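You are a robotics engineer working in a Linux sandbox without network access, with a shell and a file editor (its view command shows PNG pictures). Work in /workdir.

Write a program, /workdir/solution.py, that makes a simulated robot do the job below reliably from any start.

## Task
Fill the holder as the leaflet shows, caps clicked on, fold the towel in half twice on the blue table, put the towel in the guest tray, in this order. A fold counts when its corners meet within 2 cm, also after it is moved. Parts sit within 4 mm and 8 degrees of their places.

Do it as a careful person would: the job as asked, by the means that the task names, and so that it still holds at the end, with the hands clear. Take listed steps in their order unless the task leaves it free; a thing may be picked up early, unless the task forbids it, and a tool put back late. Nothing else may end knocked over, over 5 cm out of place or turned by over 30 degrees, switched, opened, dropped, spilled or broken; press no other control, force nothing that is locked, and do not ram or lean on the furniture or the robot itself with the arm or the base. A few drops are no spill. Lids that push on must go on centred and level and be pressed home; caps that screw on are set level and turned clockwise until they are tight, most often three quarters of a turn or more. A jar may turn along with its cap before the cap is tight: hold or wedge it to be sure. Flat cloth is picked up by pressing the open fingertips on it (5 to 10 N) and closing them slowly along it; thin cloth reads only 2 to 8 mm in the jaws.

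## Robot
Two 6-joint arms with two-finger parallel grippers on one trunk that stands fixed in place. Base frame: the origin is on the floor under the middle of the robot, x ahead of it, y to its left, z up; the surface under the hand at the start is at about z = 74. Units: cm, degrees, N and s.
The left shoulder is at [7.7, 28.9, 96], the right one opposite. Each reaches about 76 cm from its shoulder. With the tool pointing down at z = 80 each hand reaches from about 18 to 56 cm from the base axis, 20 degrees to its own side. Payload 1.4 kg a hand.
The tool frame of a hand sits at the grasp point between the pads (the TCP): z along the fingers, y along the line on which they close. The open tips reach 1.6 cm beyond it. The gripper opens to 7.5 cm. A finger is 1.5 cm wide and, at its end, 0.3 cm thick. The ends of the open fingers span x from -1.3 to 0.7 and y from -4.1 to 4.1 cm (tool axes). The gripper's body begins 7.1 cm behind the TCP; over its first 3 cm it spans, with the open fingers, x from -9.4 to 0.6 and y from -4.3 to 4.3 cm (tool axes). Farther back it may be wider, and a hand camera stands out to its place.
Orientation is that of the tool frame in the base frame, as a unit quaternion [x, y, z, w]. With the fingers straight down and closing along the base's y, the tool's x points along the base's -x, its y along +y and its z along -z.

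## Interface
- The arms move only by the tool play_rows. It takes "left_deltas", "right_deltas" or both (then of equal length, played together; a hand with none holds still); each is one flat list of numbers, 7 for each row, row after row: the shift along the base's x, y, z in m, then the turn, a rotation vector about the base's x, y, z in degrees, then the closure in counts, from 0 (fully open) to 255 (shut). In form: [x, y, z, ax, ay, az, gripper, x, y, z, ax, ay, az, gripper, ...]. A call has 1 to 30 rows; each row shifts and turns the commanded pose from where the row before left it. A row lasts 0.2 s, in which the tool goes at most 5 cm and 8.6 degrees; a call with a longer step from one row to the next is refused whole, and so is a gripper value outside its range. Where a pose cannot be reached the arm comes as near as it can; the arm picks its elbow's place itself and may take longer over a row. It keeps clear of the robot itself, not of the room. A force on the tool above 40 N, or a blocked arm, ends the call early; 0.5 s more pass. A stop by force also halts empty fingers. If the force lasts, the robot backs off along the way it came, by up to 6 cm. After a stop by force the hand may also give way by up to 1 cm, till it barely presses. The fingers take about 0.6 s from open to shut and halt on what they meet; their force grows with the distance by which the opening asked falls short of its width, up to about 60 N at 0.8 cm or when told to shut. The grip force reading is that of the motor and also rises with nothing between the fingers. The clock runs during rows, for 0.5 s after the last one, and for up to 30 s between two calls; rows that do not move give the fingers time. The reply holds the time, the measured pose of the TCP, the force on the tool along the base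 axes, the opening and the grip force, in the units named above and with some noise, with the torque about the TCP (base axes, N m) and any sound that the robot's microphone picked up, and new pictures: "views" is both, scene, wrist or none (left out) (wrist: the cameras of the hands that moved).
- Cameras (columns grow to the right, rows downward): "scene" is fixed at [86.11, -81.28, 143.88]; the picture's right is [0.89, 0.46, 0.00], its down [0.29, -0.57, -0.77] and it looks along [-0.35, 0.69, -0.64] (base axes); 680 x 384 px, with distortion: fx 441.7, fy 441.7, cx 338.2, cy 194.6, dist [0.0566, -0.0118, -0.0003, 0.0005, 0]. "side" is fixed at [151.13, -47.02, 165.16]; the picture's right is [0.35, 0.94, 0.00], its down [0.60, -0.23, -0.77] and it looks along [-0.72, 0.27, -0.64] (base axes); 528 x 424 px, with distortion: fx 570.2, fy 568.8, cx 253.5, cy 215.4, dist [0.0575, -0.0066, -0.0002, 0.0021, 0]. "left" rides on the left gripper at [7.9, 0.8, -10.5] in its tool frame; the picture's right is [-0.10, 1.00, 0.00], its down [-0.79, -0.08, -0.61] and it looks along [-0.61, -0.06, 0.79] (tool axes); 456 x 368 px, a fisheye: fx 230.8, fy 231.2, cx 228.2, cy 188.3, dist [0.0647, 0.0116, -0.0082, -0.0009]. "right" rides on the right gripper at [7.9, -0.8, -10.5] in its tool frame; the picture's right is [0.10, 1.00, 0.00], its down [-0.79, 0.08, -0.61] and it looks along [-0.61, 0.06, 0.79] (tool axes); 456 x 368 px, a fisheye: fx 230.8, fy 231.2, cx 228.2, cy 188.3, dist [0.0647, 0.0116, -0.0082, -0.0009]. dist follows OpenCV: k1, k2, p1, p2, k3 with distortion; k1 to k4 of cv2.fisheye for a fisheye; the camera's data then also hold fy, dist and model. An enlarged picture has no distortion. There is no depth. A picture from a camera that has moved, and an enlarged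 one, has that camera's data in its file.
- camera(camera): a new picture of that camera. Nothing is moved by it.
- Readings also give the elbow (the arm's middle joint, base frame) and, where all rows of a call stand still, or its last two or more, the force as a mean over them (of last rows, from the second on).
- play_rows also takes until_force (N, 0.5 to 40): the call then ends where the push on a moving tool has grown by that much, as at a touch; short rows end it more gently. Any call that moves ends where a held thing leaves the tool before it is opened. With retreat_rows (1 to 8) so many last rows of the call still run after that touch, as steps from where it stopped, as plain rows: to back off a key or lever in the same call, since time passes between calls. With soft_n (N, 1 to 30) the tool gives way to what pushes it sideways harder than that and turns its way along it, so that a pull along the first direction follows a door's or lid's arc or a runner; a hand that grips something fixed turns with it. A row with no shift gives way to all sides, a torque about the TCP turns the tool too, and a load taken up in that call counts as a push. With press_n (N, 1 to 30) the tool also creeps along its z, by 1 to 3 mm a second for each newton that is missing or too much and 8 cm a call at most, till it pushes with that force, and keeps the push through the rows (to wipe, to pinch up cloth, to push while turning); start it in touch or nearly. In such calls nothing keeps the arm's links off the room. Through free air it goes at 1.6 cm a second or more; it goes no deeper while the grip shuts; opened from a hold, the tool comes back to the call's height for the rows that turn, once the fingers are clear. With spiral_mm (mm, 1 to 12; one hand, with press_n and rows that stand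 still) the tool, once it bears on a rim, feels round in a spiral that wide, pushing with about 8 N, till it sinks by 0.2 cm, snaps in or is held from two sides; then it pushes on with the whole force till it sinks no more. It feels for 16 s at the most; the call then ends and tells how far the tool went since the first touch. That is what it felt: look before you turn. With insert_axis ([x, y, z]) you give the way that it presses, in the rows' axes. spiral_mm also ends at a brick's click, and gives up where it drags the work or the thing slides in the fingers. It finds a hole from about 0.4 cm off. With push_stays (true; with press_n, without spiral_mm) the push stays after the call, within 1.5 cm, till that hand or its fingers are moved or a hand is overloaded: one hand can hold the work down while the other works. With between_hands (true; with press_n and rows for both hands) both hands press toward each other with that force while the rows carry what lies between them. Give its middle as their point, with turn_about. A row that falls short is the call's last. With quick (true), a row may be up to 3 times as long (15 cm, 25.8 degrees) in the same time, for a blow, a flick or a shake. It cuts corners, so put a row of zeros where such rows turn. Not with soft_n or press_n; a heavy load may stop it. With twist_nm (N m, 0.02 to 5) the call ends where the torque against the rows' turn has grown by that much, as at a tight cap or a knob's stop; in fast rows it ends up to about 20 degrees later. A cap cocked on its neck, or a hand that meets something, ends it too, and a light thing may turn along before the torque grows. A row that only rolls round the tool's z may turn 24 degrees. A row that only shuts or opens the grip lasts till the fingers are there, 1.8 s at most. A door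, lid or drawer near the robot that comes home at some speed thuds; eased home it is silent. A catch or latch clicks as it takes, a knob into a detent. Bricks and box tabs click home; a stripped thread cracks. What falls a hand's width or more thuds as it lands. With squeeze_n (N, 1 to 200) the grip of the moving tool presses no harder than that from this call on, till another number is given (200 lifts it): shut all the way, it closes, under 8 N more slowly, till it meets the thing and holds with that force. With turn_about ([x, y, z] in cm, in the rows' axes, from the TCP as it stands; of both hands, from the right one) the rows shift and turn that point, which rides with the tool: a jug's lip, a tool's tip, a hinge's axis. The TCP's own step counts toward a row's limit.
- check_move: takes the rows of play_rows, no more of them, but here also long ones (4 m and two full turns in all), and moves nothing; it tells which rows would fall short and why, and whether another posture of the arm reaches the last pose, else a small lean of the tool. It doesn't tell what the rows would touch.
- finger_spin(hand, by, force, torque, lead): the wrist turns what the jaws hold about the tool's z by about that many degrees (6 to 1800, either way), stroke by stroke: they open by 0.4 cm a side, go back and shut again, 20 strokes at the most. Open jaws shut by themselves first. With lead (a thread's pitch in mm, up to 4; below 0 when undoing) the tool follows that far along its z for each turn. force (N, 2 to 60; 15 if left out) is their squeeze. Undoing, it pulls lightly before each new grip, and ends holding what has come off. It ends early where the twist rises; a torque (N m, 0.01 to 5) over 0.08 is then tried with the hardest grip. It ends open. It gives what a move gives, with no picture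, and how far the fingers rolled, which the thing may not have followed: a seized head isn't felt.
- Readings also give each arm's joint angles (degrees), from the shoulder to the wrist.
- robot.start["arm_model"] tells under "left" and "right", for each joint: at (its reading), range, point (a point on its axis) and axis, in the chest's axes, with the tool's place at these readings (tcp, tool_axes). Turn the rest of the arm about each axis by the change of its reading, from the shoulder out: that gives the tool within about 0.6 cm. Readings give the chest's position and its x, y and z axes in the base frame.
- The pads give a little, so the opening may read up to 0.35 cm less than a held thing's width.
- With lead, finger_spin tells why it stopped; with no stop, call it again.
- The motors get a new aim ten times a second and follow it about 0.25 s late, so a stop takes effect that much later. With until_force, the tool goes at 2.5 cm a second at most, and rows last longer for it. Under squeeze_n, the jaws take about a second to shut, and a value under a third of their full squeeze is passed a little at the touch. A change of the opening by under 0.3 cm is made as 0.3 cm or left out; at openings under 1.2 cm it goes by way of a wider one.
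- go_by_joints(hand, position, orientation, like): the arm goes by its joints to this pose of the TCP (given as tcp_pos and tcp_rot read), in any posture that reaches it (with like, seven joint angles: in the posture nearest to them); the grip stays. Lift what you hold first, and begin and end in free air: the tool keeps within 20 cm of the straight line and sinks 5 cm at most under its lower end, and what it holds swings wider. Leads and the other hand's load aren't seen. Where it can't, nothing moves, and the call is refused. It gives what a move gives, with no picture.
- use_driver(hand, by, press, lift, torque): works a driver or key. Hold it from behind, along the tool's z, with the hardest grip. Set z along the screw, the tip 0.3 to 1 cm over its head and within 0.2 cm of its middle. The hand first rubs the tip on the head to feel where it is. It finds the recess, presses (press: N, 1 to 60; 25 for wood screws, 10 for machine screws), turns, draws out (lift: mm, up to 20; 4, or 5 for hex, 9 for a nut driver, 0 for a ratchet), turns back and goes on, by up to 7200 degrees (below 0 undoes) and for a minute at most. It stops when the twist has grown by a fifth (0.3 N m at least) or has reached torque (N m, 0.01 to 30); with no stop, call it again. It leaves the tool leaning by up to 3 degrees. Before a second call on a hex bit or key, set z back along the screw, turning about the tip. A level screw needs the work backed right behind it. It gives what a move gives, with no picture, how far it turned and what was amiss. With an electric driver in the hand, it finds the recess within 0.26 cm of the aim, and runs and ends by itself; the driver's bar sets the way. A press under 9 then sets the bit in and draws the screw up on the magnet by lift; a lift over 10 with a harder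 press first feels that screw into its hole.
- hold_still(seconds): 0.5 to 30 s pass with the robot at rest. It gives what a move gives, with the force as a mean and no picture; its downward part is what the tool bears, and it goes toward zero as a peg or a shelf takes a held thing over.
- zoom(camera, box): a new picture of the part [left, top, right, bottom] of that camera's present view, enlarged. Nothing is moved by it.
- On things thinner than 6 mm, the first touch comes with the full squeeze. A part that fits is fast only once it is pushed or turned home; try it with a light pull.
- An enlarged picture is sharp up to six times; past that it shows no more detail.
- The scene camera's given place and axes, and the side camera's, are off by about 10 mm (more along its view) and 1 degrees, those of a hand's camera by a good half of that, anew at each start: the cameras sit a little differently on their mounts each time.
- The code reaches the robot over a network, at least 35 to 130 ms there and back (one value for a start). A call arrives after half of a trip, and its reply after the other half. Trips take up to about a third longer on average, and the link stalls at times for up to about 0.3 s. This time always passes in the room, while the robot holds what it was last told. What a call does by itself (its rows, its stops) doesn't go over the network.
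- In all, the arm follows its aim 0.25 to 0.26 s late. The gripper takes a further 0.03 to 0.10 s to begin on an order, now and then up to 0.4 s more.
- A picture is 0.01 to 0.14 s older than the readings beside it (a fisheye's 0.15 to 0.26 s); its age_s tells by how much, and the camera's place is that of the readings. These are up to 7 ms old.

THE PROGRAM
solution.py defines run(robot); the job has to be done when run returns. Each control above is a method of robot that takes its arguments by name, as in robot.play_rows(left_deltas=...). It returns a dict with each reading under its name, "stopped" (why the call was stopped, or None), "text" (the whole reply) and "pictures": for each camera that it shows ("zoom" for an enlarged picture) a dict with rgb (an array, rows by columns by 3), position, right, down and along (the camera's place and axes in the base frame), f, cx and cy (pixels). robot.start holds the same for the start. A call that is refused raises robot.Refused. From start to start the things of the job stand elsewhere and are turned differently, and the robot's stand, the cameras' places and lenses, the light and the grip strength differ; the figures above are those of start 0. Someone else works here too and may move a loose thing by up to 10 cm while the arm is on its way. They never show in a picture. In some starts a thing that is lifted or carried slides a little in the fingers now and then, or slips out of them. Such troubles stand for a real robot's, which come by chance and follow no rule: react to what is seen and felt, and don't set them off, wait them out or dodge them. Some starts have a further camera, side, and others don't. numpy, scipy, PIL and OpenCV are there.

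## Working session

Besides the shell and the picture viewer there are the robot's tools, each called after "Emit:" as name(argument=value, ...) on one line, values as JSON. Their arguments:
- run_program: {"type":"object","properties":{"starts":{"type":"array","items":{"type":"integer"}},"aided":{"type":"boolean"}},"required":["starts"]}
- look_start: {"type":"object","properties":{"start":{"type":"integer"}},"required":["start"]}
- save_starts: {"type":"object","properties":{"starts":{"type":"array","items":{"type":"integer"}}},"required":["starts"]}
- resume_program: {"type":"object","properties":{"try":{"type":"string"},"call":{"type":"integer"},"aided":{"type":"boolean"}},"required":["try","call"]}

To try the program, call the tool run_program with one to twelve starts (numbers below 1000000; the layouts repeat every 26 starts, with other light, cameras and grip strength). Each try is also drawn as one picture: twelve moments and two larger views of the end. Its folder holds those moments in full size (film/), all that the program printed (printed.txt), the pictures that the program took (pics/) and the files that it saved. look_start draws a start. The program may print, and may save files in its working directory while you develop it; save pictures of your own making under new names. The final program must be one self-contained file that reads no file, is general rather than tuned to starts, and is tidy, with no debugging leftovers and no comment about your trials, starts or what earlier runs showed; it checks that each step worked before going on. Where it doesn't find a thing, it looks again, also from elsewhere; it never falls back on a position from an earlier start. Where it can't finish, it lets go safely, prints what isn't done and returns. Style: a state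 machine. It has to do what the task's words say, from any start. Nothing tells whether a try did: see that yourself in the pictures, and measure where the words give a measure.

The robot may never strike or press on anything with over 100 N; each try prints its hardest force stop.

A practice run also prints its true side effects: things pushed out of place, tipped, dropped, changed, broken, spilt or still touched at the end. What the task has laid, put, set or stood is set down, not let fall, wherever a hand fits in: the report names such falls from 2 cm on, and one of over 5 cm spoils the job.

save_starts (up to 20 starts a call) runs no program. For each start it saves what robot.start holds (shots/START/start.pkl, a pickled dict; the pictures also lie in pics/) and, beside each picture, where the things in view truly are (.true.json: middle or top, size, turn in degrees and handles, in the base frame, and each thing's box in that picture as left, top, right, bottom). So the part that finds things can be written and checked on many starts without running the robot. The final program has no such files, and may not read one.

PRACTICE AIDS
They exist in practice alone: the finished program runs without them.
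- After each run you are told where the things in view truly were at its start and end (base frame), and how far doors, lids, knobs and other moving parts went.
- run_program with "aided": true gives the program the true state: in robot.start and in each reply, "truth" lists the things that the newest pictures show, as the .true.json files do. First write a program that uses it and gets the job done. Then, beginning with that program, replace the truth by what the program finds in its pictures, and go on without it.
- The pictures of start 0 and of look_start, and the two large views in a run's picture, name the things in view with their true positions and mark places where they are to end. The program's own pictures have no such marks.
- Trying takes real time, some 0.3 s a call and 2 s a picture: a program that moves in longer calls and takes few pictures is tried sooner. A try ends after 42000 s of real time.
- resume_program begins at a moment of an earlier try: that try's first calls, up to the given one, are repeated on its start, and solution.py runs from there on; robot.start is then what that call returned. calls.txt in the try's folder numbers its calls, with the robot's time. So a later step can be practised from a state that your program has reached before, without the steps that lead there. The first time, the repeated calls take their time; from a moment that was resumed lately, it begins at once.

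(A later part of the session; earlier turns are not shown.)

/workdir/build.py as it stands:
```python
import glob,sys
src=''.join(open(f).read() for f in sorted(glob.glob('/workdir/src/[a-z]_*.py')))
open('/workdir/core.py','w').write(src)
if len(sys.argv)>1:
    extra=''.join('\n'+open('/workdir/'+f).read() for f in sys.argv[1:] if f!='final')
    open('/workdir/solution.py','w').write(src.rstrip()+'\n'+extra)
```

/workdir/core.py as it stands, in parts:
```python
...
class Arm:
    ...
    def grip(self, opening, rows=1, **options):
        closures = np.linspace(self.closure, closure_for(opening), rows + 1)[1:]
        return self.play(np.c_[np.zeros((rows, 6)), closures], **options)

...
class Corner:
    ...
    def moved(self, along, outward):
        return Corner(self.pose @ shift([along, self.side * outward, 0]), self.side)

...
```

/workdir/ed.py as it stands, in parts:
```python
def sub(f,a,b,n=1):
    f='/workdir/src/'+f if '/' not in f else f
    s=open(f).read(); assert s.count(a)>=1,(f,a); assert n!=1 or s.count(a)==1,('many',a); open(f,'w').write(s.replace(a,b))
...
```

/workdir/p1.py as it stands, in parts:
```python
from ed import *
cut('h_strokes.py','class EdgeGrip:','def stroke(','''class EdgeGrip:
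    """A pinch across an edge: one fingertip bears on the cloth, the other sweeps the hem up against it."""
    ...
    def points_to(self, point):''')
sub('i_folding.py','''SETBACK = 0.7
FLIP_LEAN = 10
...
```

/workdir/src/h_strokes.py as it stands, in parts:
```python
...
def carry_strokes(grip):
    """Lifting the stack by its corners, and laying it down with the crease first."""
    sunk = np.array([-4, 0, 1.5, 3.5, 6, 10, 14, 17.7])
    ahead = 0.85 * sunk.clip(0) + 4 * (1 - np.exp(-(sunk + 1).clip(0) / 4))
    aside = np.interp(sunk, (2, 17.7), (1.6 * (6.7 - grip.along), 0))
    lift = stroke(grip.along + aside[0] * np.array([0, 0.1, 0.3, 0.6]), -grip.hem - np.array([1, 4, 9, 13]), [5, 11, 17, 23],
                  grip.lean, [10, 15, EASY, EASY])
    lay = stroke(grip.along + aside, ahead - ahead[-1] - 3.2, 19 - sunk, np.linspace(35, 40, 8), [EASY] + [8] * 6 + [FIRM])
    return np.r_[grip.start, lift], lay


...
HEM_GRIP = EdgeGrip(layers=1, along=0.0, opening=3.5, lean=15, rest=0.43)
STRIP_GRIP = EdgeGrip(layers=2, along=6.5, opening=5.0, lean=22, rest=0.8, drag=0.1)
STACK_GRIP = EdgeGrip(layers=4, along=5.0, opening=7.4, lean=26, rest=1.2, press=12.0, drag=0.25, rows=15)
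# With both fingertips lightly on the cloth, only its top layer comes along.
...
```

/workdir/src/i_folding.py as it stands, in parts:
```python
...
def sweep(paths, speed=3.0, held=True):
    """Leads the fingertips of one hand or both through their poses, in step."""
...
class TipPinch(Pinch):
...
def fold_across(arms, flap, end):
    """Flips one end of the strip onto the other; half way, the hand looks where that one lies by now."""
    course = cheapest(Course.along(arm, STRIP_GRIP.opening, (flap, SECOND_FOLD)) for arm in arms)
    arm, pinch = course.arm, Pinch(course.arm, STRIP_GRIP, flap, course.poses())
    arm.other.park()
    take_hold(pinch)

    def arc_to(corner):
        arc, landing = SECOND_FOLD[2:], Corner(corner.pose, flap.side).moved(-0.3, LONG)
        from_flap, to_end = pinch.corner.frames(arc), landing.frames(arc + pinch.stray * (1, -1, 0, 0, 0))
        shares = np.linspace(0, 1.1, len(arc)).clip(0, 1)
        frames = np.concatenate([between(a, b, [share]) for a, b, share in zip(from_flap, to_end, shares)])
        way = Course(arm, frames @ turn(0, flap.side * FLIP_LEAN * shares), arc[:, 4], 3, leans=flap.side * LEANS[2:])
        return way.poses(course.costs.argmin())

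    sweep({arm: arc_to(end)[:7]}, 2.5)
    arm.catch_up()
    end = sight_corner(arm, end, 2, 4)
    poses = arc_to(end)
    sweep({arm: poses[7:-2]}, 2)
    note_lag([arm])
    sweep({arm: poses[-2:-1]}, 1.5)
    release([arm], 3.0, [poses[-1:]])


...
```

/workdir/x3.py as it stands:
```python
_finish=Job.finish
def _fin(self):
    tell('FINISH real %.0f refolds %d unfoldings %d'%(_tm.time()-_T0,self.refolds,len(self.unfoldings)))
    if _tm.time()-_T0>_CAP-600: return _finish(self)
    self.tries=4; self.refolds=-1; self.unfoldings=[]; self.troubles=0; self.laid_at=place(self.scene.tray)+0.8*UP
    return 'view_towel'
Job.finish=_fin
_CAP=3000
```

```bash
cd /workdir && cat ed.py | head -20; python - <<'E'
from ed import *
sub('h_strokes.py',"rest=0.8, drag=0.1)","rest=0.8, drag=0.65)")
sub('h_strokes.py',"press=12.0, drag=0.25,","press=12.0, drag=0.6,")
sub('h_strokes.py',"-grip.hem - np.array([1, 4, 9, 13]), [5, 11, 17, 23]","-grip.hem - np.array([0, 3, 8, 12]), [5, 11, 17, 23]")
sub('i_folding.py','"""Flips one end of the strip onto the other; half way, the hand looks where that one lies by now."""','"""Flips one end of the strip onto the other. The pinch drags the strip, so half way the hand looks where that end lies."""')
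sub('i_folding.py',"    sweep({arm: arc_to(end)[:7]}, 2.5)\n","    end = end.moved(0, -2.3)\n    sweep({arm: arc_to(end)[:7]}, 2.5)\n")
E
python build.py dev.py x1.py && timeout 550 python mock2.py 058_start107 396 2>&1 | tail -3; ./mjall 2>&1 | tail -30 | cut -c1-200
```

```text
def sub(f,a,b,n=1):
    f='/workdir/src/'+f if '/' not in f else f
    s=open(f).read(); assert s.count(a)>=1,(f,a); assert n!=1 or s.count(a)==1,('many',a); open(f,'w').write(s.replace(a,b))
def cut(f,start,end,new):
    """replace from the text start up to (not including) the text end"""
    f='/workdir/src/'+f
    s=open(f).read(); i=s.index(start); j=len(s) if end is None else s.index(end,i+1); open(f,'w').write(s[:i]+new+s[j:])
Done: the holder is filled and the folded towel lies in the tray.
None
view_towel
0 spread un [ -6.  -31.5] 0 24 [2.3, 1.3] True fold [40. -7.] un [ -9.  -25.5] -8 1 [(1.2, -1), (1.3, -1)] flip [inf, 1.4] r 6.6 35.0 berth [ 0.  -1.5] 0 room 57.0 12s
1 spread un [-30.  -31.5] 0 24 [1.2, 1.1] True fold [34.  7.] un [ -9.  -25.5] 0 1 [(1.1, -1), (1.1, 1)] flip [1.2, inf] l 12.3 50.0 berth [-1.2 -1.5] 0 room 34.1 r 2.5 12.5 berth [0. 0.] 0 room 35.8 
2 spread un [ -9.  -31.5] 0 24 [1.1, 1.4] True fold [32. 27.] un [ -9. -27.] 0 1 [(1.1, 1), (1.4, 1)] flip [1.1, inf] l 2.9 12.5 berth [0. 0.] 0 room 38.8 r 6.0 35.0 berth [ 0.  -1.5] 180 room 12.5 12
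3 spread un [-30.  -31.5] 0 24 [1.2, 1.1] True fold [37.  8.] un [-15. -27.] 0 1 [(1.1, -1), (1.1, 1)] flip [1.3, inf] r 2.9 12.5 berth [0. 0.] 0 room 38.7 14s
4 spread un [-18. -24.] -16 16 [2.1, 2.1] True fold [25. 32.] un [-12. -24.] -16 1 [(1.4, 1), (2.1, 1)] flip [1.2, inf] l 4.2 35.0 berth [0. 0.] 0 room 52.7 17s
5 spread un [-12.  -31.5] 0 24 [1.1, 1.1] True fold [32.  6.] un [-18. -27.] 0 1 [(1.1, -1), (1.1, 1)] flip [1.2, inf] r 2.5 12.5 berth [0. 0.] 0 room 40.9 14s
6 spread un [-12.  -31.5] 0 24 [1.1, 1.1] True fold [32.  6.] un [-18. -27.] 0 1 [(1.1, -1), (1.1, 1)] flip [1.2, inf] r 2.6 12.5 berth [ 0. -0.] 0 room 44.1 18s
7 spread un [-33. -24.] -16 19 [2.2, 2.0] True fold [39. 18.] un [-12. -24.] -16 1 [(1.2, -1), (2.1, 1)] flip [1.3, inf] r 18.1 35.0 berth [-2.4 -1.5] 8 room 55.0 17s
8 spread un [-15.  -31.5] 0 24 [1.6, 1.4] True fold [42. 11.] un [ -9. -27.] 0 1 [(1.6, 1), (1.4, 1)] flip [1.8, inf] l 6.3 42.5 berth [-1.2  0. ] 0 room 8.0 r 17.8 -10.0 berth [0.  1.5] 156 room -1.0
9 spread un [-21.  -31.5] 0 24 [1.2, 1.1] True fold [37.  9.] un [ -6. -27.] 0 1 [(1.1, -1), (1.1, 1)] flip [1.3, inf] l 14.2 50.0 berth [-2.4  0. ] 0 room 38.8 r 2.6 12.5 berth [0. 0.] 0 room 39.7 15
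10 spread un [-30.  -31.5] 0 24 [1.2, 1.1] True fold [34.  7.] un [ -9.  -25.5] 0 1 [(1.1, -1), (1.1, 1)] flip [1.2, inf] r 2.5 12.5 berth [-0. -0.] 0 room 40.9 17s
11 spread un [ -3. -30.] 0 22 [2.0, 1.5] True fold [41. -0.] un [ -3.  -25.5] -8 1 [(1.1, -1), (1.5, -1)] flip [inf, 1.7] r 6.7 35.0 berth [-0.  -1.5] 0 room 57.4 12s
12 spread un [-12.  -31.5] 0 24 [1.1, 1.1] True fold [32.  6.] un [-18. -27.] 0 1 [(1.1, -1), (1.1, 1)] flip [1.2, inf] r 3.4 12.5 berth [1.2 0. ] 0 room 48.8 12s
13 spread un [-30.  -31.5] 0 24 [1.2, 1.1] True fold [34.  7.] un [ -9.  -25.5] 0 1 [(1.1, -1), (1.1, 1)] flip [1.2, inf] r 2.5 12.5 berth [0. 0.] 0 room 37.0 19s
14 spread un [ -3.  -31.5] 0 24 [1.3, 1.3] True fold [36.  9.] un [-18.  -22.5] -16 1 [(1.2, -1), (1.3, 1)] flip [1.5, inf] r 6.3 35.0 berth [ 0.  -1.5] 0 room 58.5 14s
15 spread un [ -3. -30.] 0 22 [3.2, 1.2] True fold [37. -4.] un [ -3.  -25.5] -8 1 [(1.2, -1), (1.3, -1)] flip [inf, 1.6] r 5.4 35.0 berth [0. 0.] 0 room 56.2 12s
16 spread un [ -3.  -31.5] 0 24 [1.5, 1.5] True fold [42. -9.] un [ -6.  -25.5] -8 1 [(1.2, -1), (1.5, -1)] flip [inf, 1.3] r 8.3 35.0 berth [-1.2 -1.5] 0 room 60.7 12s
17 spread un [ -3. -30.] 0 22 [3.2, 1.2] True fold [37. -4.] un [ -3.  -25.5] -8 1 [(1.2, -1), (1.3, -1)] flip [inf, 1.6] r 5.4 35.0 berth [-0.  0.] 0 room 52.8 11s
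18 spread un [-21. -24.] 0 16 [1.4, 1.1] True fold [25. 17.] un [ -9. -24.] 0 1 [(1.4, 1), (1.1, 1)] flip [1.2, inf] l 6.5 12.5 berth [-0.  -1.5] 0 room 25.0 r 3.4 5.0 berth [0. 0.] 180 room 4.1 11s
19 spread un [-33. -27.] -8 22 [1.4, 1.1] True fold [30.  5.] un [-12. -24.] 0 1 [(1.2, -1), (1.1, 1)] flip [1.2, inf] l 10.1 42.5 berth [-1.2 -1.5] 0 room 31.0 r 2.6 12.5 berth [0. 0.] 0 room 32.4 14
20 spread un [-30.  -31.5] 0 24 [1.2, 1.1] True fold [34.  7.] un [ -9.  -25.5] 0 1 [(1.1, -1), (1.1, 1)] flip [1.2, inf] r 2.6 12.5 berth [0. 0.] 0 room 48.9 18s
21 spread un [-33. -27.] -8 22 [1.4, 1.1] True fold [30.  5.] un [-12. -24.] 0 1 [(1.2, -1), (1.1, 1)] flip [1.2, inf] r 2.5 12.5 berth [0. 0.] 0 room 37.4 16s
22 spread un [-33.  -25.5] 16 22 [1.6, 1.2] True fold [25.  7.] un [ -9. -24.] 0 1 [(1.4, -1), (1.1, 1)] flip [1.2, inf] r 2.8 5.0 berth [-0.  0.] 0 room 37.7 12s
23 spread un [-18.  -31.5] 0 24 [1.2, 1.1] True fold [34.  8.] un [ -0.  -25.5] 0 1 [(1.1, -1), (1.1, 1)] flip [1.2, inf] r 3.0 5.0 berth [-0.  0.] 0 room 45.7 18s
24 spread un [-33.  -25.5] 16 22 [1.6, 1.2] True fold [25.  7.] un [ -9. -24.] 0 1 [(1.4, -1), (1.1, 1)] flip [1.2, inf] r 3.4 -2.5 berth [0. 0.] 0 room 25.5 12s
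25 spread un [-33. -27.] -8 22 [1.2, 1.1] True fold [30. 11.] un [-18. -24.] -8 1 [(1.2, 1), (1.1, 1)] flip [1.1, inf] r 3.2 5.0 berth [-0.  0.] 0 room 32.8 15s
```

```bash
cd /workdir && touch FILM && rm -rf runs/0[0-5][0-7]_*/snap runs/06[0-3]_*/snap runs/06[5-9]_*/snap runs/07[0-8]_*/snap; python build.py dev.py x3.py && cp -r src src_093 && df -h . | tail -1
```

```text
/dev/vda        252G   32G   50G  39% /
```

Emit:
run_program(starts=[268,246,248,258,267,260,252,245,264,256,262,244], aided=true)

```text
start 268: the program ran to its end; ended at 1486 s after 808 calls; force stops 0; side effects: none; picture: runs/093_start268/film.png
truly, at the start (base frame, cm): mini shampoo bottle middle [69.6, 21.6, 77.6], turned -65.0 degrees; mini hair oil bottle middle [47.2, 11.9, 77.6], turned -151.0 degrees; mini body wash bottle middle [44.0, 19.3, 77.6], turned 171.0 degrees; mini lotion bottle middle [50.2, 25.9, 77.6], turned -160.0 degrees; talc shaker middle [56.3, 20.4, 77.3], turned 166.0 degrees; bottle cap middle [64.5, 2.7, 74.8], turned 32.0 degrees; bottle cap middle [60.3, 9.2, 74.8], turned -127.0 degrees; bottle cap middle [55.0, 0.1, 74.8], turned 70.0 degrees; bottle cap middle [70.8, 1.9, 74.8], turned 51.0 degrees; towel middle [35.0, -3.3, 76.1], its own corners [[41.0, 4.4, 74.3], [29.8, -2.9, 74.3], [21.8, -8.8, 74.6], [47.0, 1.3, 74.3]], 26% lying open; blue table top [54.4, -14.8, 74.0], turned -135.0 degrees; tray top [23.7, -28.7, 74.5], turned -148.0 degrees; bottle holder middle [53.4, -13.8, 75.2], turned -135.0 degrees; guest tray middle [23.7, -28.7, 75.4], turned -148.0 degrees
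truly, at the end (base frame, cm): mini shampoo bottle middle [61.3, -5.9, 78.4], turned -105.0 degrees; mini hair oil bottle middle [57.4, -10.0, 78.4], turned -161.0 degrees; mini body wash bottle middle [53.6, -13.8, 78.4], turned 129.0 degrees; mini lotion bottle middle [49.3, -17.8, 78.4], turned 173.0 degrees; talc shaker middle [45.6, -21.7, 78.1], turned 142.0 degrees; bottle cap middle [57.4, -10.0, 81.9], turned 19.0 degrees; bottle cap middle [53.6, -13.8, 81.9], turned -148.0 degrees; bottle cap middle [49.3, -17.8, 81.9], turned 55.0 degrees; bottle cap middle [61.3, -5.9, 81.9], turned 26.0 degrees; towel middle [25.6, -27.7, 75.7], its own corners [[24.7, -16.2, 75.4], [23.2, -16.3, 75.9], [24.1, -17.2, 76.7], [25.0, -16.5, 74.8]], 27% lying open; blue table top [54.4, -14.8, 74.0], turned -135.0 degrees; tray top [23.7, -28.7, 74.5], turned -148.0 degrees; guest tray middle [23.7, -28.7, 75.4], turned -148.0 degrees
Setback in spread_out: the fingers have missed the towel.
Done: the holder is filled and the folded towel lies in the tray.

start 246: the program ran to its end; ended at 1671 s after 876 calls; force stops 0; side effects: none; picture: runs/093_start246/film.png
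truly, at the start (base frame, cm): mini shampoo bottle middle [34.0, 12.3, 77.6], turned -83.0 degrees; mini hair oil bottle middle [62.5, 10.0, 77.6], turned -25.0 degrees; mini body wash bottle middle [35.3, 3.7, 77.6], turned -104.0 degrees; mini lotion bottle middle [36.0, 24.3, 77.6], turned 137.0 degrees; talc shaker middle [65.3, 26.3, 77.3], turned -29.0 degrees; bottle cap middle [44.5, 16.1, 74.8], turned -129.0 degrees; bottle cap middle [39.1, 11.9, 74.8], turned -66.0 degrees; bottle cap middle [45.8, 22.8, 74.8], turned -29.0 degrees; bottle cap middle [51.4, 7.2, 74.8], turned 155.0 degrees; towel middle [40.3, -18.8, 76.5], its own corners [[37.4, -9.5, 74.3], [36.5, -22.6, 74.3], [43.6, -33.6, 77.6], [44.5, -9.0, 74.3]], 25% lying open; blue table top [59.0, -12.0, 74.0], turned -90.0 degrees; tray top [55.1, -38.5, 74.5], turned -92.0 degrees; bottle holder middle [57.5, -12.0, 75.2], turned -90.0 degrees
truly, at the end (base frame, cm): mini shampoo bottle middle [57.6, -0.9, 78.4], turned -83.0 degrees; mini hair oil bottle middle [57.6, -6.2, 78.4], turned -38.0 degrees; mini body wash bottle middle [57.5, -12.1, 78.4], turned -74.0 degrees; mini lotion bottle middle [57.6, -17.5, 78.4], turned 92.0 degrees; talc shaker middle [57.6, -23.2, 78.1], turned -98.0 degrees; bottle cap middle [57.6, -6.2, 81.9], turned -152.0 degrees; bottle cap middle [57.6, -17.5, 81.9], turned -104.0 degrees; bottle cap middle [57.6, -0.9, 81.9], turned -50.0 degrees; bottle cap middle [57.5, -12.1, 81.9], turned 120.0 degrees; towel middle [54.8, -38.4, 75.7], its own corners [[46.4, -31.4, 76.5], [46.5, -31.9, 74.8], [45.6, -31.9, 75.2], [45.1, -31.5, 75.6]], 26% lying open; blue table top [59.0, -12.0, 74.0], turned -90.0 degrees; tray top [55.1, -38.5, 74.5],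 turned -92.0 degrees; guest tray middle [55.1, -38.5, 75.4], turned -92.0 degrees
Done: the holder is filled and the folded towel lies in the tray.

start 248: the program ran to its end; ended at 1721 s after 969 calls; force stops 2, the hardest at 43 N; side effects: none; picture: runs/093_start248/film.png
truly, at the start (base frame, cm): mini shampoo bottle middle [27.7, 39.6, 77.6], turned -158.0 degrees; mini hair oil bottle middle [48.3, 37.6, 77.6], turned -18.0 degrees; mini body wash bottle middle [41.7, 7.4, 77.6], turned -41.0 degrees; mini lotion bottle middle [32.0, 12.6, 77.6], turned -174.0 degrees; talc shaker middle [25.2, 16.3, 77.3], turned -10.0 degrees; bottle cap middle [46.6, 18.0, 74.8], turned 155.0 degrees; bottle cap middle [34.0, 34.0, 74.8], turned 42.0 degrees; bottle cap middle [55.6, 29.2, 74.8], turned -54.0 degrees; bottle cap middle [44.5, 12.4, 74.8], turned 121.0 degrees; towel middle [55.9, -8.3, 76.6], its own corners [[47.1, -3.5, 74.3], [54.9, -13.5, 74.3], [64.2, -21.2, 75.6], [52.9, 2.6, 74.3]], 24% lying open; blue table top [64.3, 12.0, 74.0], turned -45.0 degrees; tray top [74.2, -25.5, 74.5], turned -43.0 degrees; bottle holder middle [63.3, 11.0, 75.2], turned -45.0 degrees
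truly, at the end (base frame, cm): mini shampoo bottle middle [55.4, 18.8, 78.4], turned 120.0 degrees; mini hair oil bottle middle [59.5, 14.9, 78.4], turned -44.0 degrees; mini body wash bottle middle [63.2, 10.9, 78.4], turned -27.0 degrees; mini lotion bottle middle [67.4, 7.0, 78.4], turned -147.0 degrees; talc shaker middle [71.4, 3.0, 78.1], turned 64.0 degrees; bottle cap middle [59.5, 14.9, 81.9], turned 156.0 degrees; bottle cap middle [63.2, 10.9, 81.9], turned 0.0 degrees; bottle cap middle [67.4, 7.0, 81.9], turned -74.0 degrees; bottle cap middle [55.4, 18.8, 81.9], turned 134.0 degrees; towel middle [73.1, -25.8, 75.9], its own corners [[62.8, -29.3, 76.4], [63.4, -30.6, 74.8], [62.8, -30.6, 75.2], [62.2, -30.2, 76.0]], 26% lying open; blue table top [64.3, 12.0, 74.0], turned -45.0 degrees; tray top [74.2, -25.5, 74.5], turned -43.0 degrees
Done: the holder is filled and the folded towel lies in the tray.

start 258: the program ran to its end; ended at 1584 s after 851 calls; force stops 0; side effects: none; picture: runs/093_start258/film.png
truly, at the start (base frame, cm): mini shampoo bottle middle [36.0, 27.1, 77.6], turned -161.0 degrees; mini hair oil bottle middle [55.2, 32.0, 77.6], turned 50.0 degrees; mini body wash bottle middle [47.2, 36.0, 77.6], turned -162.0 degrees; mini lotion bottle middle [24.9, 16.7, 77.6], turned 35.0 degrees; talc shaker middle [39.7, 17.7, 77.3], turned 35.0 degrees; bottle cap middle [28.6, 31.1, 74.8], turned 89.0 degrees; bottle cap middle [39.4, 36.9, 74.8], turned 35.0 degrees; bottle cap middle [33.8, 20.6, 74.8], turned -89.0 degrees; towel middle [34.3, 1.2, 76.4], its own corners [[33.6, 10.9, 74.3], [30.6, -2.7, 74.3], [28.6, -3.2, 76.9], [39.6, 12.1, 74.8]], 23% lying open; blue table top [49.0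, -2.0, 74.0], turned -90.0 degrees; tray top [35.8, -34.6, 74.5], turned -117.0 degrees; bottle holder middle [47.5, -2.0, 75.2], turned -90.0 degrees; guest tray middle [35.8, -34.6, 75.4], turned -117.0 degrees
truly, at the end (base frame, cm): mini shampoo bottle middle [47.4, 9.3, 78.4], turned 118.0 degrees; mini hair oil bottle middle [47.5, 3.7, 78.4], turned -14.0 degrees; mini body wash bottle middle [47.4, -1.9, 78.4], turned 121.0 degrees; mini lotion bottle middle [47.5, -7.7, 78.4], turned 23.0 degrees; talc shaker middle [47.6, -13.1, 78.1], turned 78.0 degrees; bottle cap middle [47.5, 3.7, 81.9], turned 159.0 degrees; bottle cap middle [47.4, -1.9, 81.9], turned -14.0 degrees; bottle cap middle [47.4, 9.3, 81.9], turned 150.0 degrees; bottle cap middle [47.5, -7.7, 81.9], turned -113.0 degrees; towel middle [42.5, 32.6, 75.3], its own corners [[38.7, 54.7, 76.0], [36.8, 21.9, 74.9], [48.8, 12.6, 74.3], [42.1, 30.7, 78.4]], 38% lying open; blue table top [49.0, -2.0, 74.0], turned -90.0 degrees; tray top [35.8, -34.6, 74.5], turned -117.0 degrees; bottle holder middle [47.5, -2.0, 75.2], turned -90.0 degrees; leaflet middle [70.6, -12.7, 87.3], turned -86.0 degrees; guest tray middle [35.8, -34.6, 75.4], turned -117.0 degrees
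RuntimeError: time cap

start 267: the program ran to its end; ended at 1743 s after 864 calls; force stops 0; side effects: none; picture: runs/093_start267/film.png
truly, at the start (base frame, cm): mini shampoo bottle middle [40.4, 33.3, 77.6], turned 161.0 degrees; mini hair oil bottle middle [38.5, 55.8, 77.6], turned 54.0 degrees; mini body wash bottle middle [30.6, 24.4, 77.6], turned 17.0 degrees; mini lotion bottle middle [43.6, 42.8, 77.6], turned -162.0 degrees; talc shaker middle [31.8, 41.4, 77.3], turned -5.0 degrees; bottle cap middle [35.8, 22.4, 74.8], turned -46.0 degrees; bottle cap middle [21.2, 40.0, 74.8], turned -19.0 degrees; bottle cap middle [43.9, 27.1, 74.8], turned 70.0 degrees; bottle cap middle [25.4, 28.1, 74.8], turned -24.0 degrees; towel middle [52.0, 6.1, 76.2], its own corners [[44.9, 13.0, 74.3], [50.3, 0.8, 74.3], [52.0, -3.6, 76.5], [50.2, 18.1, 74.3]], 24% lying open; blue table top [64.3, 26.2, 74.0], turned -45.0 degrees; tray top [75.7, -10.7, 74.5], turned -36.0 degrees; bottle holder middle [63.3, 25.1, 75.2], turned -45.0 degrees; leaflet middle [69.5, 44.5, 87.3], turned -45.0 degrees
truly, at the end (base frame, cm): mini shampoo bottle middle [55.5, 33.0, 78.4], turned 146.0 degrees; mini hair oil bottle middle [59.3, 29.1, 78.4], turned -1.0 degrees; mini body wash bottle middle [63.2, 25.1, 78.4], turned 57.0 degrees; mini lotion bottle middle [67.3, 21.0, 78.4], turned 171.0 degrees; talc shaker middle [71.3, 17.1, 78.1], turned -71.0 degrees; bottle cap middle [63.2, 25.1, 81.9], turned -36.0 degrees; bottle cap middle [55.5, 33.0, 81.9], turned 56.0 degrees; bottle cap middle [67.3, 21.0, 81.9], turned 67.0 degrees; bottle cap middle [59.3, 29.1, 81.9], turned 41.0 degrees; towel middle [46.3, 16.7, 74.6], its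 own corners [[35.0, 16.6, 74.3], [60.3, -1.8, 74.3], [52.6, 6.3, 74.3], [34.6, 37.4, 74.3]], 75% lying open; blue table top [64.3, 26.2, 74.0], turned -45.0 degrees; tray top [75.7, -10.7, 74.5], turned -36.0 degrees; bottle holder middle [63.3, 25.1, 75.2], turned -45.0 degrees; leaflet middle [69.5, 44.5, 87.3], turned -45.0 degrees
Setback in stow: no arm reaches from the towel to the tray.
Setback in stow: no arm reaches from the towel to the tray.
Setback in stow: no arm reaches from the towel to the tray.
Setback in stow: no arm reaches from the towel to the tray.
Setback in stow: no arm reaches from the towel to the tray.
Setback in stow: no arm reaches from the towel to the tray.
Setback in stow: no arm reaches from the towel to the tray.
Setback in stow: no arm reaches from the towel to the tray.
RuntimeError: time cap

start 260: the program ran to its end; ended at 1273 s after 702 calls; force stops 0; side effects: none; picture: runs/093_start260/film.png
truly, at the start (base frame, cm): mini shampoo bottle middle [22.2, 4.5, 77.6], turned -44.0 degrees; mini hair oil bottle middle [37.7, 16.0, 77.6], turned 0.0 degrees; mini body wash bottle middle [39.8, 27.1, 77.6], turned 13.0 degrees; mini lotion bottle middle [32.6, -6.4, 77.6], turned -63.0 degrees; talc shaker middle [45.0, 12.4, 77.3], turned -27.0 degrees; bottle cap middle [21.5, 10.8, 74.8], turned -145.0 degrees; bottle cap middle [32.0, 6.0, 74.8], turned -31.0 degrees; bottle cap middle [32.2, 20.5, 74.8], turned -26.0 degrees; bottle cap middle [46.5, 3.4, 74.8], turned 89.0 degrees; towel middle [53.1, -16.4, 76.1], its own corners [[44.6, -13.7, 74.3], [55.3, -21.4, 74.3], [56.1, -24.1, 77.1], [46.2, -5.3, 74.3]], 24% lying open; blue table top [64.3, 4.9, 74.0], turned -45.0 degrees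; tray top [75.0, -30.8, 74.5], turned -31.0 degrees; bottle holder middle [63.3, 3.9, 75.2], turned -45.0 degrees
truly, at the end (base frame, cm): mini shampoo bottle middle [55.3, 11.8, 78.4], turned 108.0 degrees; mini hair oil bottle middle [59.3, 8.0, 78.4], turned 2.0 degrees; mini body wash bottle middle [63.4, 3.8, 78.4], turned -8.0 degrees; mini lotion bottle middle [67.4, 0.0, 78.4], turned -81.0 degrees; talc shaker middle [71.1, -4.0, 78.1], turned -52.0 degrees; bottle cap middle [55.3, 11.8, 81.9], turned -2.0 degrees; bottle cap middle [67.4, 0.0, 81.9], turned -59.0 degrees; bottle cap middle [59.3, 8.0, 81.9], turned -13.0 degrees; bottle cap middle [63.4, 3.8, 81.9], turned 98.0 degrees; towel middle [74.8, -31.8, 75.8], its own corners [[64.9, -35.1, 77.1], [65.3, -36.3, 75.0], [64.6, -35.6, 75.6], [64.4, -36.5, 76.2]], 26% lying open; blue table top [64.3, 4.9, 74.0], turned -45.0 degrees; tray top [75.0, -30.8, 74.5], turned -31.0 degrees
Done: the holder is filled and the folded towel lies in the tray.

start 252: the program ran to its end; ended at 1542 s after 787 calls; force stops 0; side effects: none; picture: runs/093_start252/film.png
truly, at the start (base frame, cm): mini shampoo bottle middle [40.0, 35.9, 77.6], turned -53.0 degrees; mini hair oil bottle middle [18.2, 33.6, 77.6], turned 150.0 degrees; mini body wash bottle middle [32.5, 33.8, 77.6], turned -35.0 degrees; mini lotion bottle middle [32.7, 43.8, 77.6], turned 28.0 degrees; talc shaker middle [23.7, 18.9, 77.3], turned 108.0 degrees; bottle cap middle [54.5, 48.9, 74.8], turned -144.0 degrees; bottle cap middle [35.9, 27.9, 74.8], turned -83.0 degrees; bottle cap middle [43.9, 27.7, 74.8], turned 75.0 degrees; bottle cap middle [29.4, 20.6, 74.8], turned -170.0 degrees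; towel middle [34.2, -0.6, 76.3], its own corners [[34.0, 9.2, 74.3], [30.2, -4.1, 74.3], [30.7, -13.4, 77.0], [42.0, 9.0, 74.3]], 22% lying open; blue table top [49.0, 8.0, 74.0], turned -90.0 degrees; tray top [36.7, -27.9, 74.5], turned -117.0 degrees; guest tray middle [36.7, -27.9, 75.4], turned -117.0 degrees; bottle holder middle [47.5, 8.0, 75.2], turned -90.0 degrees; leaflet middle [68.3, 17.6, 87.3], turned -81.0 degrees
truly, at the end (base frame, cm): mini shampoo bottle middle [47.4, 19.3, 78.4], turned -78.0 degrees; mini hair oil bottle middle [47.4, 13.6, 78.4], turned -121.0 degrees; mini body wash bottle middle [47.5, 8.1, 78.4], turned -132.0 degrees; mini lotion bottle middle [47.4, 2.5, 78.4], turned -62.0 degrees; talc shaker middle [47.5, -3.1, 78.1], turned 55.0 degrees; bottle cap middle [47.4, 19.3, 81.9], turned -179.0 degrees; bottle cap middle [47.4, 2.5, 81.9], turned -112.0 degrees; bottle cap middle [47.5, 8.1, 81.9], turned 46.0 degrees; bottle cap middle [47.4, 13.6, 81.9], turned -155.0 degrees; towel middle [31.2, 50.1, 74.9], its own corners [[17.8, 52.1, 75.0], [40.2, 31.3, 74.7], [27.5, 32.3, 74.3], [21.7, 71.4, 74.4]], 55% lying open; blue table top [49.0, 8.0, 74.0], turned -90.0 degrees; tray top [36.7, -27.9, 74.5], turned -117.0 degrees; guest tray middle [36.7, -27.9, 75.4], turned -117.0 degrees; bottle holder middle [47.5, 8.0, 75.2], turned -90.0 degrees
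Setback in shake_out: the hands stopped: stopped in row 11 (left hand): the held thing left the tool; the commanded pose is now the measured one.
RuntimeError: time cap

start 245: the program ran to its end; ended at 1612 s after 823 calls; force stops 0; side effects: none; picture: runs/093_start245/film.png
truly, at the start (base frame, cm): mini shampoo bottle middle [47.9, 29.6, 77.6], turned 35.0 degrees; mini hair oil bottle middle [30.9, 48.5, 77.6], turned -173.0 degrees; mini body wash bottle middle [33.0, 16.1, 77.6], turned -88.0 degrees; mini lotion bottle middle [41.9, 19.9, 77.6], turned -124.0 degrees; talc shaker middle [26.8, 23.8, 77.3], turned 107.0 degrees; bottle cap middle [20.0, 22.1, 74.8], turned 82.0 degrees; bottle cap middle [34.2, 7.4, 74.8], turned 52.0 degrees; bottle cap middle [36.5, 33.7, 74.8], turned -138.0 degrees; bottle cap middle [22.1, 8.8, 74.8], turned -66.0 degrees; towel middle [50.9, -0.7, 76.3], its own corners [[44.9, 6.8, 74.3], [49.6, -5.6, 74.3], [50.2, -9.4, 78.6], [51.9, 12.0, 74.5]], 24% lying open; blue table top [60.8, 15.6, 74.0], turned -45.0 degrees; tray top [74.5, -20.1, 74.5], turned -36.0 degrees; bottle holder middle [59.8, 14.5, 75.2], turned -45.0 degrees
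truly, at the end (base frame, cm): mini shampoo bottle middle [51.7, 22.4, 78.4], turned -5.0 degrees; mini hair oil bottle middle [55.7, 18.6, 78.4], turned 136.0 degrees; mini body wash bottle middle [59.7, 14.4, 78.4], turned -73.0 degrees; mini lotion bottle middle [63.5, 10.5, 78.4], turned -127.0 degrees; talc shaker middle [67.7, 6.5, 78.1], turned 163.0 degrees; bottle cap middle [51.7, 22.4, 81.9], turned 179.0 degrees; bottle cap middle [63.5, 10.5, 81.9], turned 73.0 degrees; bottle cap middle [59.7, 14.4, 81.9], turned -161.0 degrees; bottle cap middle [55.7, 18.6, 81.9], turned -131.0 degrees; towel middle [49.1, 7.5, 75.1], its own corners [[32.8, 25.3, 76.0], [47.1, -7.1, 74.3], [68.3, -7.6, 74.3], [33.6, 5.4, 74.3]], 49% lying open; blue table top [60.8, 15.6, 74.0], turned -45.0 degrees; tray top [74.5, -20.1, 74.5], turned -36.0 degrees; guest tray middle [74.5, -20.1, 75.4], turned -36.0 degrees; bottle holder middle [59.7, 14.5, 75.2], turned -45.0 degrees
RuntimeError: time cap

start 264: the program ran to its end; ended at 1325 s after 762 calls; force stops 0; side effects: none; picture: runs/093_start264/film.png
truly, at the start (base frame, cm): mini shampoo bottle middle [34.3, 53.0, 77.6], turned -91.0 degrees; mini hair oil bottle middle [24.2, 27.5, 77.6], turned 127.0 degrees; mini body wash bottle middle [24.8, 61.6, 77.6], turned 143.0 degrees; mini lotion bottle middle [17.9, 60.2, 77.6], turned -6.0 degrees; talc shaker middle [36.6, 66.9, 77.3], turned 11.0 degrees; bottle cap middle [5.5, 45.2, 74.8], turned -90.0 degrees; bottle cap middle [24.7, 36.7, 74.8], turned 48.0 degrees; bottle cap middle [31.8, 47.9, 74.8], turned -61.0 degrees; bottle cap middle [23.6, 46.9, 74.8], turned -168.0 degrees; towel middle [40.3, 22.2, 76.1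], its own corners [[35.9, 29.8, 74.3], [38.6, 17.0, 74.3], [37.1, 15.2, 76.9], [43.8, 34.2, 74.3]], 24% lying open; blue table top [50.2, 40.3, 74.0], turned -45.0 degrees; tray top [65.7, 8.3, 74.5], turned -51.0 degrees; bottle holder middle [49.1, 39.2, 75.2], turned -45.0 degrees
truly, at the end (base frame, cm): mini shampoo bottle middle [41.1, 47.1, 78.4], turned -58.0 degrees; mini hair oil bottle middle [45.2, 43.2, 78.4], turned -148.0 degrees; mini body wash bottle middle [49.1, 39.3, 78.4], turned 50.0 degrees; mini lotion bottle middle [53.2, 35.4, 78.4], turned -68.0 degrees; talc shaker middle [57.0, 31.3, 78.1], turned -36.0 degrees; bottle cap middle [41.1, 47.1, 81.9], turned -64.0 degrees; bottle cap middle [45.2, 43.2, 81.9], turned 17.0 degrees; bottle cap middle [49.1, 39.3, 81.9], turned -113.0 degrees; bottle cap middle [53.2, 35.4, 81.9], turned -161.0 degrees; towel middle [64.6, 8.3, 75.7], its own corners [[54.0, 6.4, 76.4], [54.6, 6.6, 74.8], [53.6, 4.5, 74.8], [53.2, 4.9, 75.6]], 26% lying open; tray top [65.7, 8.3, 74.5], turned -51.0 degrees; bottle holder middle [49.1, 39.2, 75.2], turned -45.0 degrees
Done: the holder is filled and the folded towel lies in the tray.

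start 256: the program ran to its end; ended at 1558 s after 865 calls; force stops 0; side effects: none; picture: runs/093_start256/film.png
truly, at the start (base frame, cm): mini shampoo bottle middle [42.3, 26.1, 77.6], turned 59.0 degrees; mini hair oil bottle middle [43.4, 36.0, 77.6], turned 115.0 degrees; mini body wash bottle middle [31.2, 13.5, 77.6], turned -23.0 degrees; mini lotion bottle middle [35.2, 33.9, 77.6], turned 50.0 degrees; talc shaker middle [37.2, 17.1, 77.3], turned 14.0 degrees; bottle cap middle [22.3, 21.0, 74.8], turned -13.0 degrees; bottle cap middle [21.9, 36.5, 74.8], turned 140.0 degrees; bottle cap middle [20.2, 8.8, 74.8], turned 11.0 degrees; bottle cap middle [21.3, -0.1, 74.8], turned 116.0 degrees; towel middle [33.7, -10.0, 76.6], its own corners [[34.3, -0.1, 74.3], [28.2, -11.3, 74.3], [25.1, -14.6, 78.3], [42.1, -1.0, 74.3]], 23% lying open; blue table top [49.0, -2.0, 74.0], turned -90.0 degrees; tray top [44.0, -30.3, 74.5], turned -91.0 degrees; bottle holder middle [47.5, -2.0, 75.2], turned -90.0 degrees; guest tray middle [44.0, -30.3, 75.4], turned -91.0 degrees; leaflet middle [64.8, 5.8, 87.3], turned -93.0 degrees
truly, at the end (base frame, cm): mini shampoo bottle middle [47.6, 9.3, 78.4], turned 27.0 degrees; mini hair oil bottle middle [47.4, 3.7, 78.4], turned 27.0 degrees; mini body wash bottle middle [47.5, -1.9, 78.4], turned -18.0 degrees; mini lotion bottle middle [47.4, -7.6, 78.4], turned -15.0 degrees; talc shaker middle [47.4, -13.1, 78.1], turned -21.0 degrees; bottle cap middle [47.5, -1.9, 81.9], turned 39.0 degrees; bottle cap middle [47.4, 3.7, 81.9], turned -170.0 degrees; bottle cap middle [47.6, 9.3, 81.9], turned 117.0 degrees; bottle cap middle [47.4, -7.6, 81.9], turned -8.0 degrees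; towel middle [41.8, 34.9, 75.0], its own corners [[42.8, 12.2, 74.6], [42.8, 50.9, 75.1], [33.3, 55.8, 74.6], [34.1, 28.4, 74.8]], 41% lying open; blue table top [49.0, -2.0, 74.0], turned -90.0 degrees; tray top [44.0, -30.3, 74.5], turned -91.0 degrees; bottle holder middle [47.5, -2.0, 75.2], turned -90.0 degrees; leaflet middle [64.8, 5.8, 87.3], turned -93.0 degrees; guest tray middle [44.0, -30.3, 75.4], turned -91.0 degrees
Setback in put: the left arm stopped: stopped in row 1 (left hand): the held thing left the tool; the commanded pose is now the measured one.
Setback in fold_lengthwise: the hands stopped: stopped in row 10 (right hand): the held thing left the tool; the commanded pose is now the measured one.
RuntimeError: time cap

start 262: the program ran to its end; ended at 1483 s after 836 calls; force stops 0; side effects: none; picture: runs/093_start262/film.png
truly, at the start (base frame, cm): mini shampoo bottle middle [41.1, 31.4, 77.6], turned 142.0 degrees; mini hair oil bottle middle [34.6, 44.3, 77.6], turned 103.0 degrees; mini body wash bottle middle [54.0, 56.1, 77.6], turned 42.0 degrees; mini lotion bottle middle [27.9, 45.7, 77.6], turned -70.0 degrees; talc shaker middle [40.1, 38.6, 77.3], turned 101.0 degrees; bottle cap middle [54.5, 44.8, 74.8], turned 1.0 degrees; bottle cap middle [65.0, 42.8, 74.8], turned 104.0 degrees; bottle cap middle [53.5, 38.2, 74.8], turned 4.0 degrees; bottle cap middle [47.5, 35.4, 74.8], turned 57.0 degrees; towel middle [43.0, 13.5, 76.1], its own corners [[44.4, 22.7, 74.3], [38.2, 10.8, 74.3], [36.0, 10.0, 77.1], [52.5, 21.4, 74.4]], 23% lying open; blue table top [59.0, 18.0, 74.0], turned -90.0 degrees; tray top [45.3, -10.4, 74.5], turned -93.0 degrees; guest tray middle [45.3, -10.4, 75.4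], turned -93.0 degrees; bottle holder middle [57.5, 18.0, 75.2], turned -90.0 degrees
truly, at the end (base frame, cm): mini shampoo bottle middle [57.5, 29.2, 78.4], turned 95.0 degrees; mini hair oil bottle middle [57.4, 23.6, 78.4], turned 27.0 degrees; mini body wash bottle middle [57.4, 18.1, 78.4], turned -29.0 degrees; mini lotion bottle middle [57.4, 12.4, 78.4], turned -109.0 degrees; talc shaker middle [57.4, 6.7, 78.1], turned 77.0 degrees; bottle cap middle [57.4, 18.1, 81.9], turned -29.0 degrees; bottle cap middle [57.5, 29.2, 81.9], turned 91.0 degrees; bottle cap middle [57.4, 23.6, 81.9], turned -13.0 degrees; bottle cap middle [57.4, 12.4, 81.9], turned 31.0 degrees; towel middle [45.2, -10.1, 75.6], its own corners [[36.2, -4.3, 76.5], [36.4, -4.5, 74.8], [35.4, -4.5, 75.2], [34.8, -4.5, 75.8]], 26% lying open; blue table top [59.0, 18.0, 74.0], turned -90.0 degrees; tray top [45.3, -10.4, 74.5], turned -93.0 degrees
Done: the holder is filled and the folded towel lies in the tray.

start 244: the program ran to its end; ended at 1412 s after 754 calls; force stops 1, the hardest at 40 N; side effects: none; picture: runs/093_start244/film.png
truly, at the start (base frame, cm): mini shampoo bottle middle [45.1, 30.0, 77.6], turned 141.0 degrees; mini hair oil bottle middle [50.8, 25.2, 77.6], turned -102.0 degrees; mini body wash bottle middle [31.4, 12.1, 77.6], turned -39.0 degrees; mini lotion bottle middle [30.9, 5.8, 77.6], turned 87.0 degrees; talc shaker middle [38.8, 17.5, 77.3], turned 5.0 degrees; bottle cap middle [46.8, 38.3, 74.8], turned 135.0 degrees; bottle cap middle [45.4, 21.2, 74.8], turned 160.0 degrees; bottle cap middle [54.0, 31.1, 74.8], turned 13.0 degrees; bottle cap middle [26.1, 20.1, 74.8], turned 174.0 degrees; towel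 middle [45.5, -6.1, 76.2], its own corners [[44.8, 3.5, 74.3], [41.6, -10.0, 74.3], [39.7, -9.8, 77.0], [52.7, 3.6, 74.3]], 22% lying open; blue table top [59.0, -2.0, 74.0], turned -90.0 degrees; tray top [50.7, -39.1, 74.5], turned -67.0 degrees; bottle holder middle [57.5, -2.0, 75.2], turned -90.0 degrees
truly, at the end (base frame, cm): mini shampoo bottle middle [57.4, 9.3, 78.4], turned 88.0 degrees; mini hair oil bottle middle [57.4, 3.7, 78.4], turned -123.0 degrees; mini body wash bottle middle [57.6, -1.9, 78.4], turned -20.0 degrees; mini lotion bottle middle [57.4, -7.6, 78.4], turned 34.0 degrees; talc shaker middle [57.4, -13.3, 78.1], turned -47.0 degrees; bottle cap middle [57.4, 3.7, 81.9], turned 97.0 degrees; bottle cap middle [57.4, -7.6, 81.9], turned 136.0 degrees; bottle cap middle [57.6, -1.9, 81.9], turned -20.0 degrees; bottle cap middle [57.4, 9.3, 81.9], turned -142.0 degrees; towel middle [50.4, -39.1, 75.7], its own corners [[38.9, -39.1, 75.5], [39.0, -37.7, 75.0], [39.9, -37.5, 74.8], [39.8, -38.1, 77.1]], 27% lying open; blue table top [59.0, -2.0, 74.0], turned -90.0 degrees; tray top [50.7, -39.1, 74.5], turned -67.0 degrees; guest tray middle [50.7, -39.1, 75.4], turned -67.0 degrees
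Setback in pick: the cap is not as it was seen before.
Setback in spread_out: the hands stopped: stopped in row 5 (right hand): the held thing left the tool; the commanded pose is now the measured one.
Done: the holder is filled and the folded towel lies in the tray.
```

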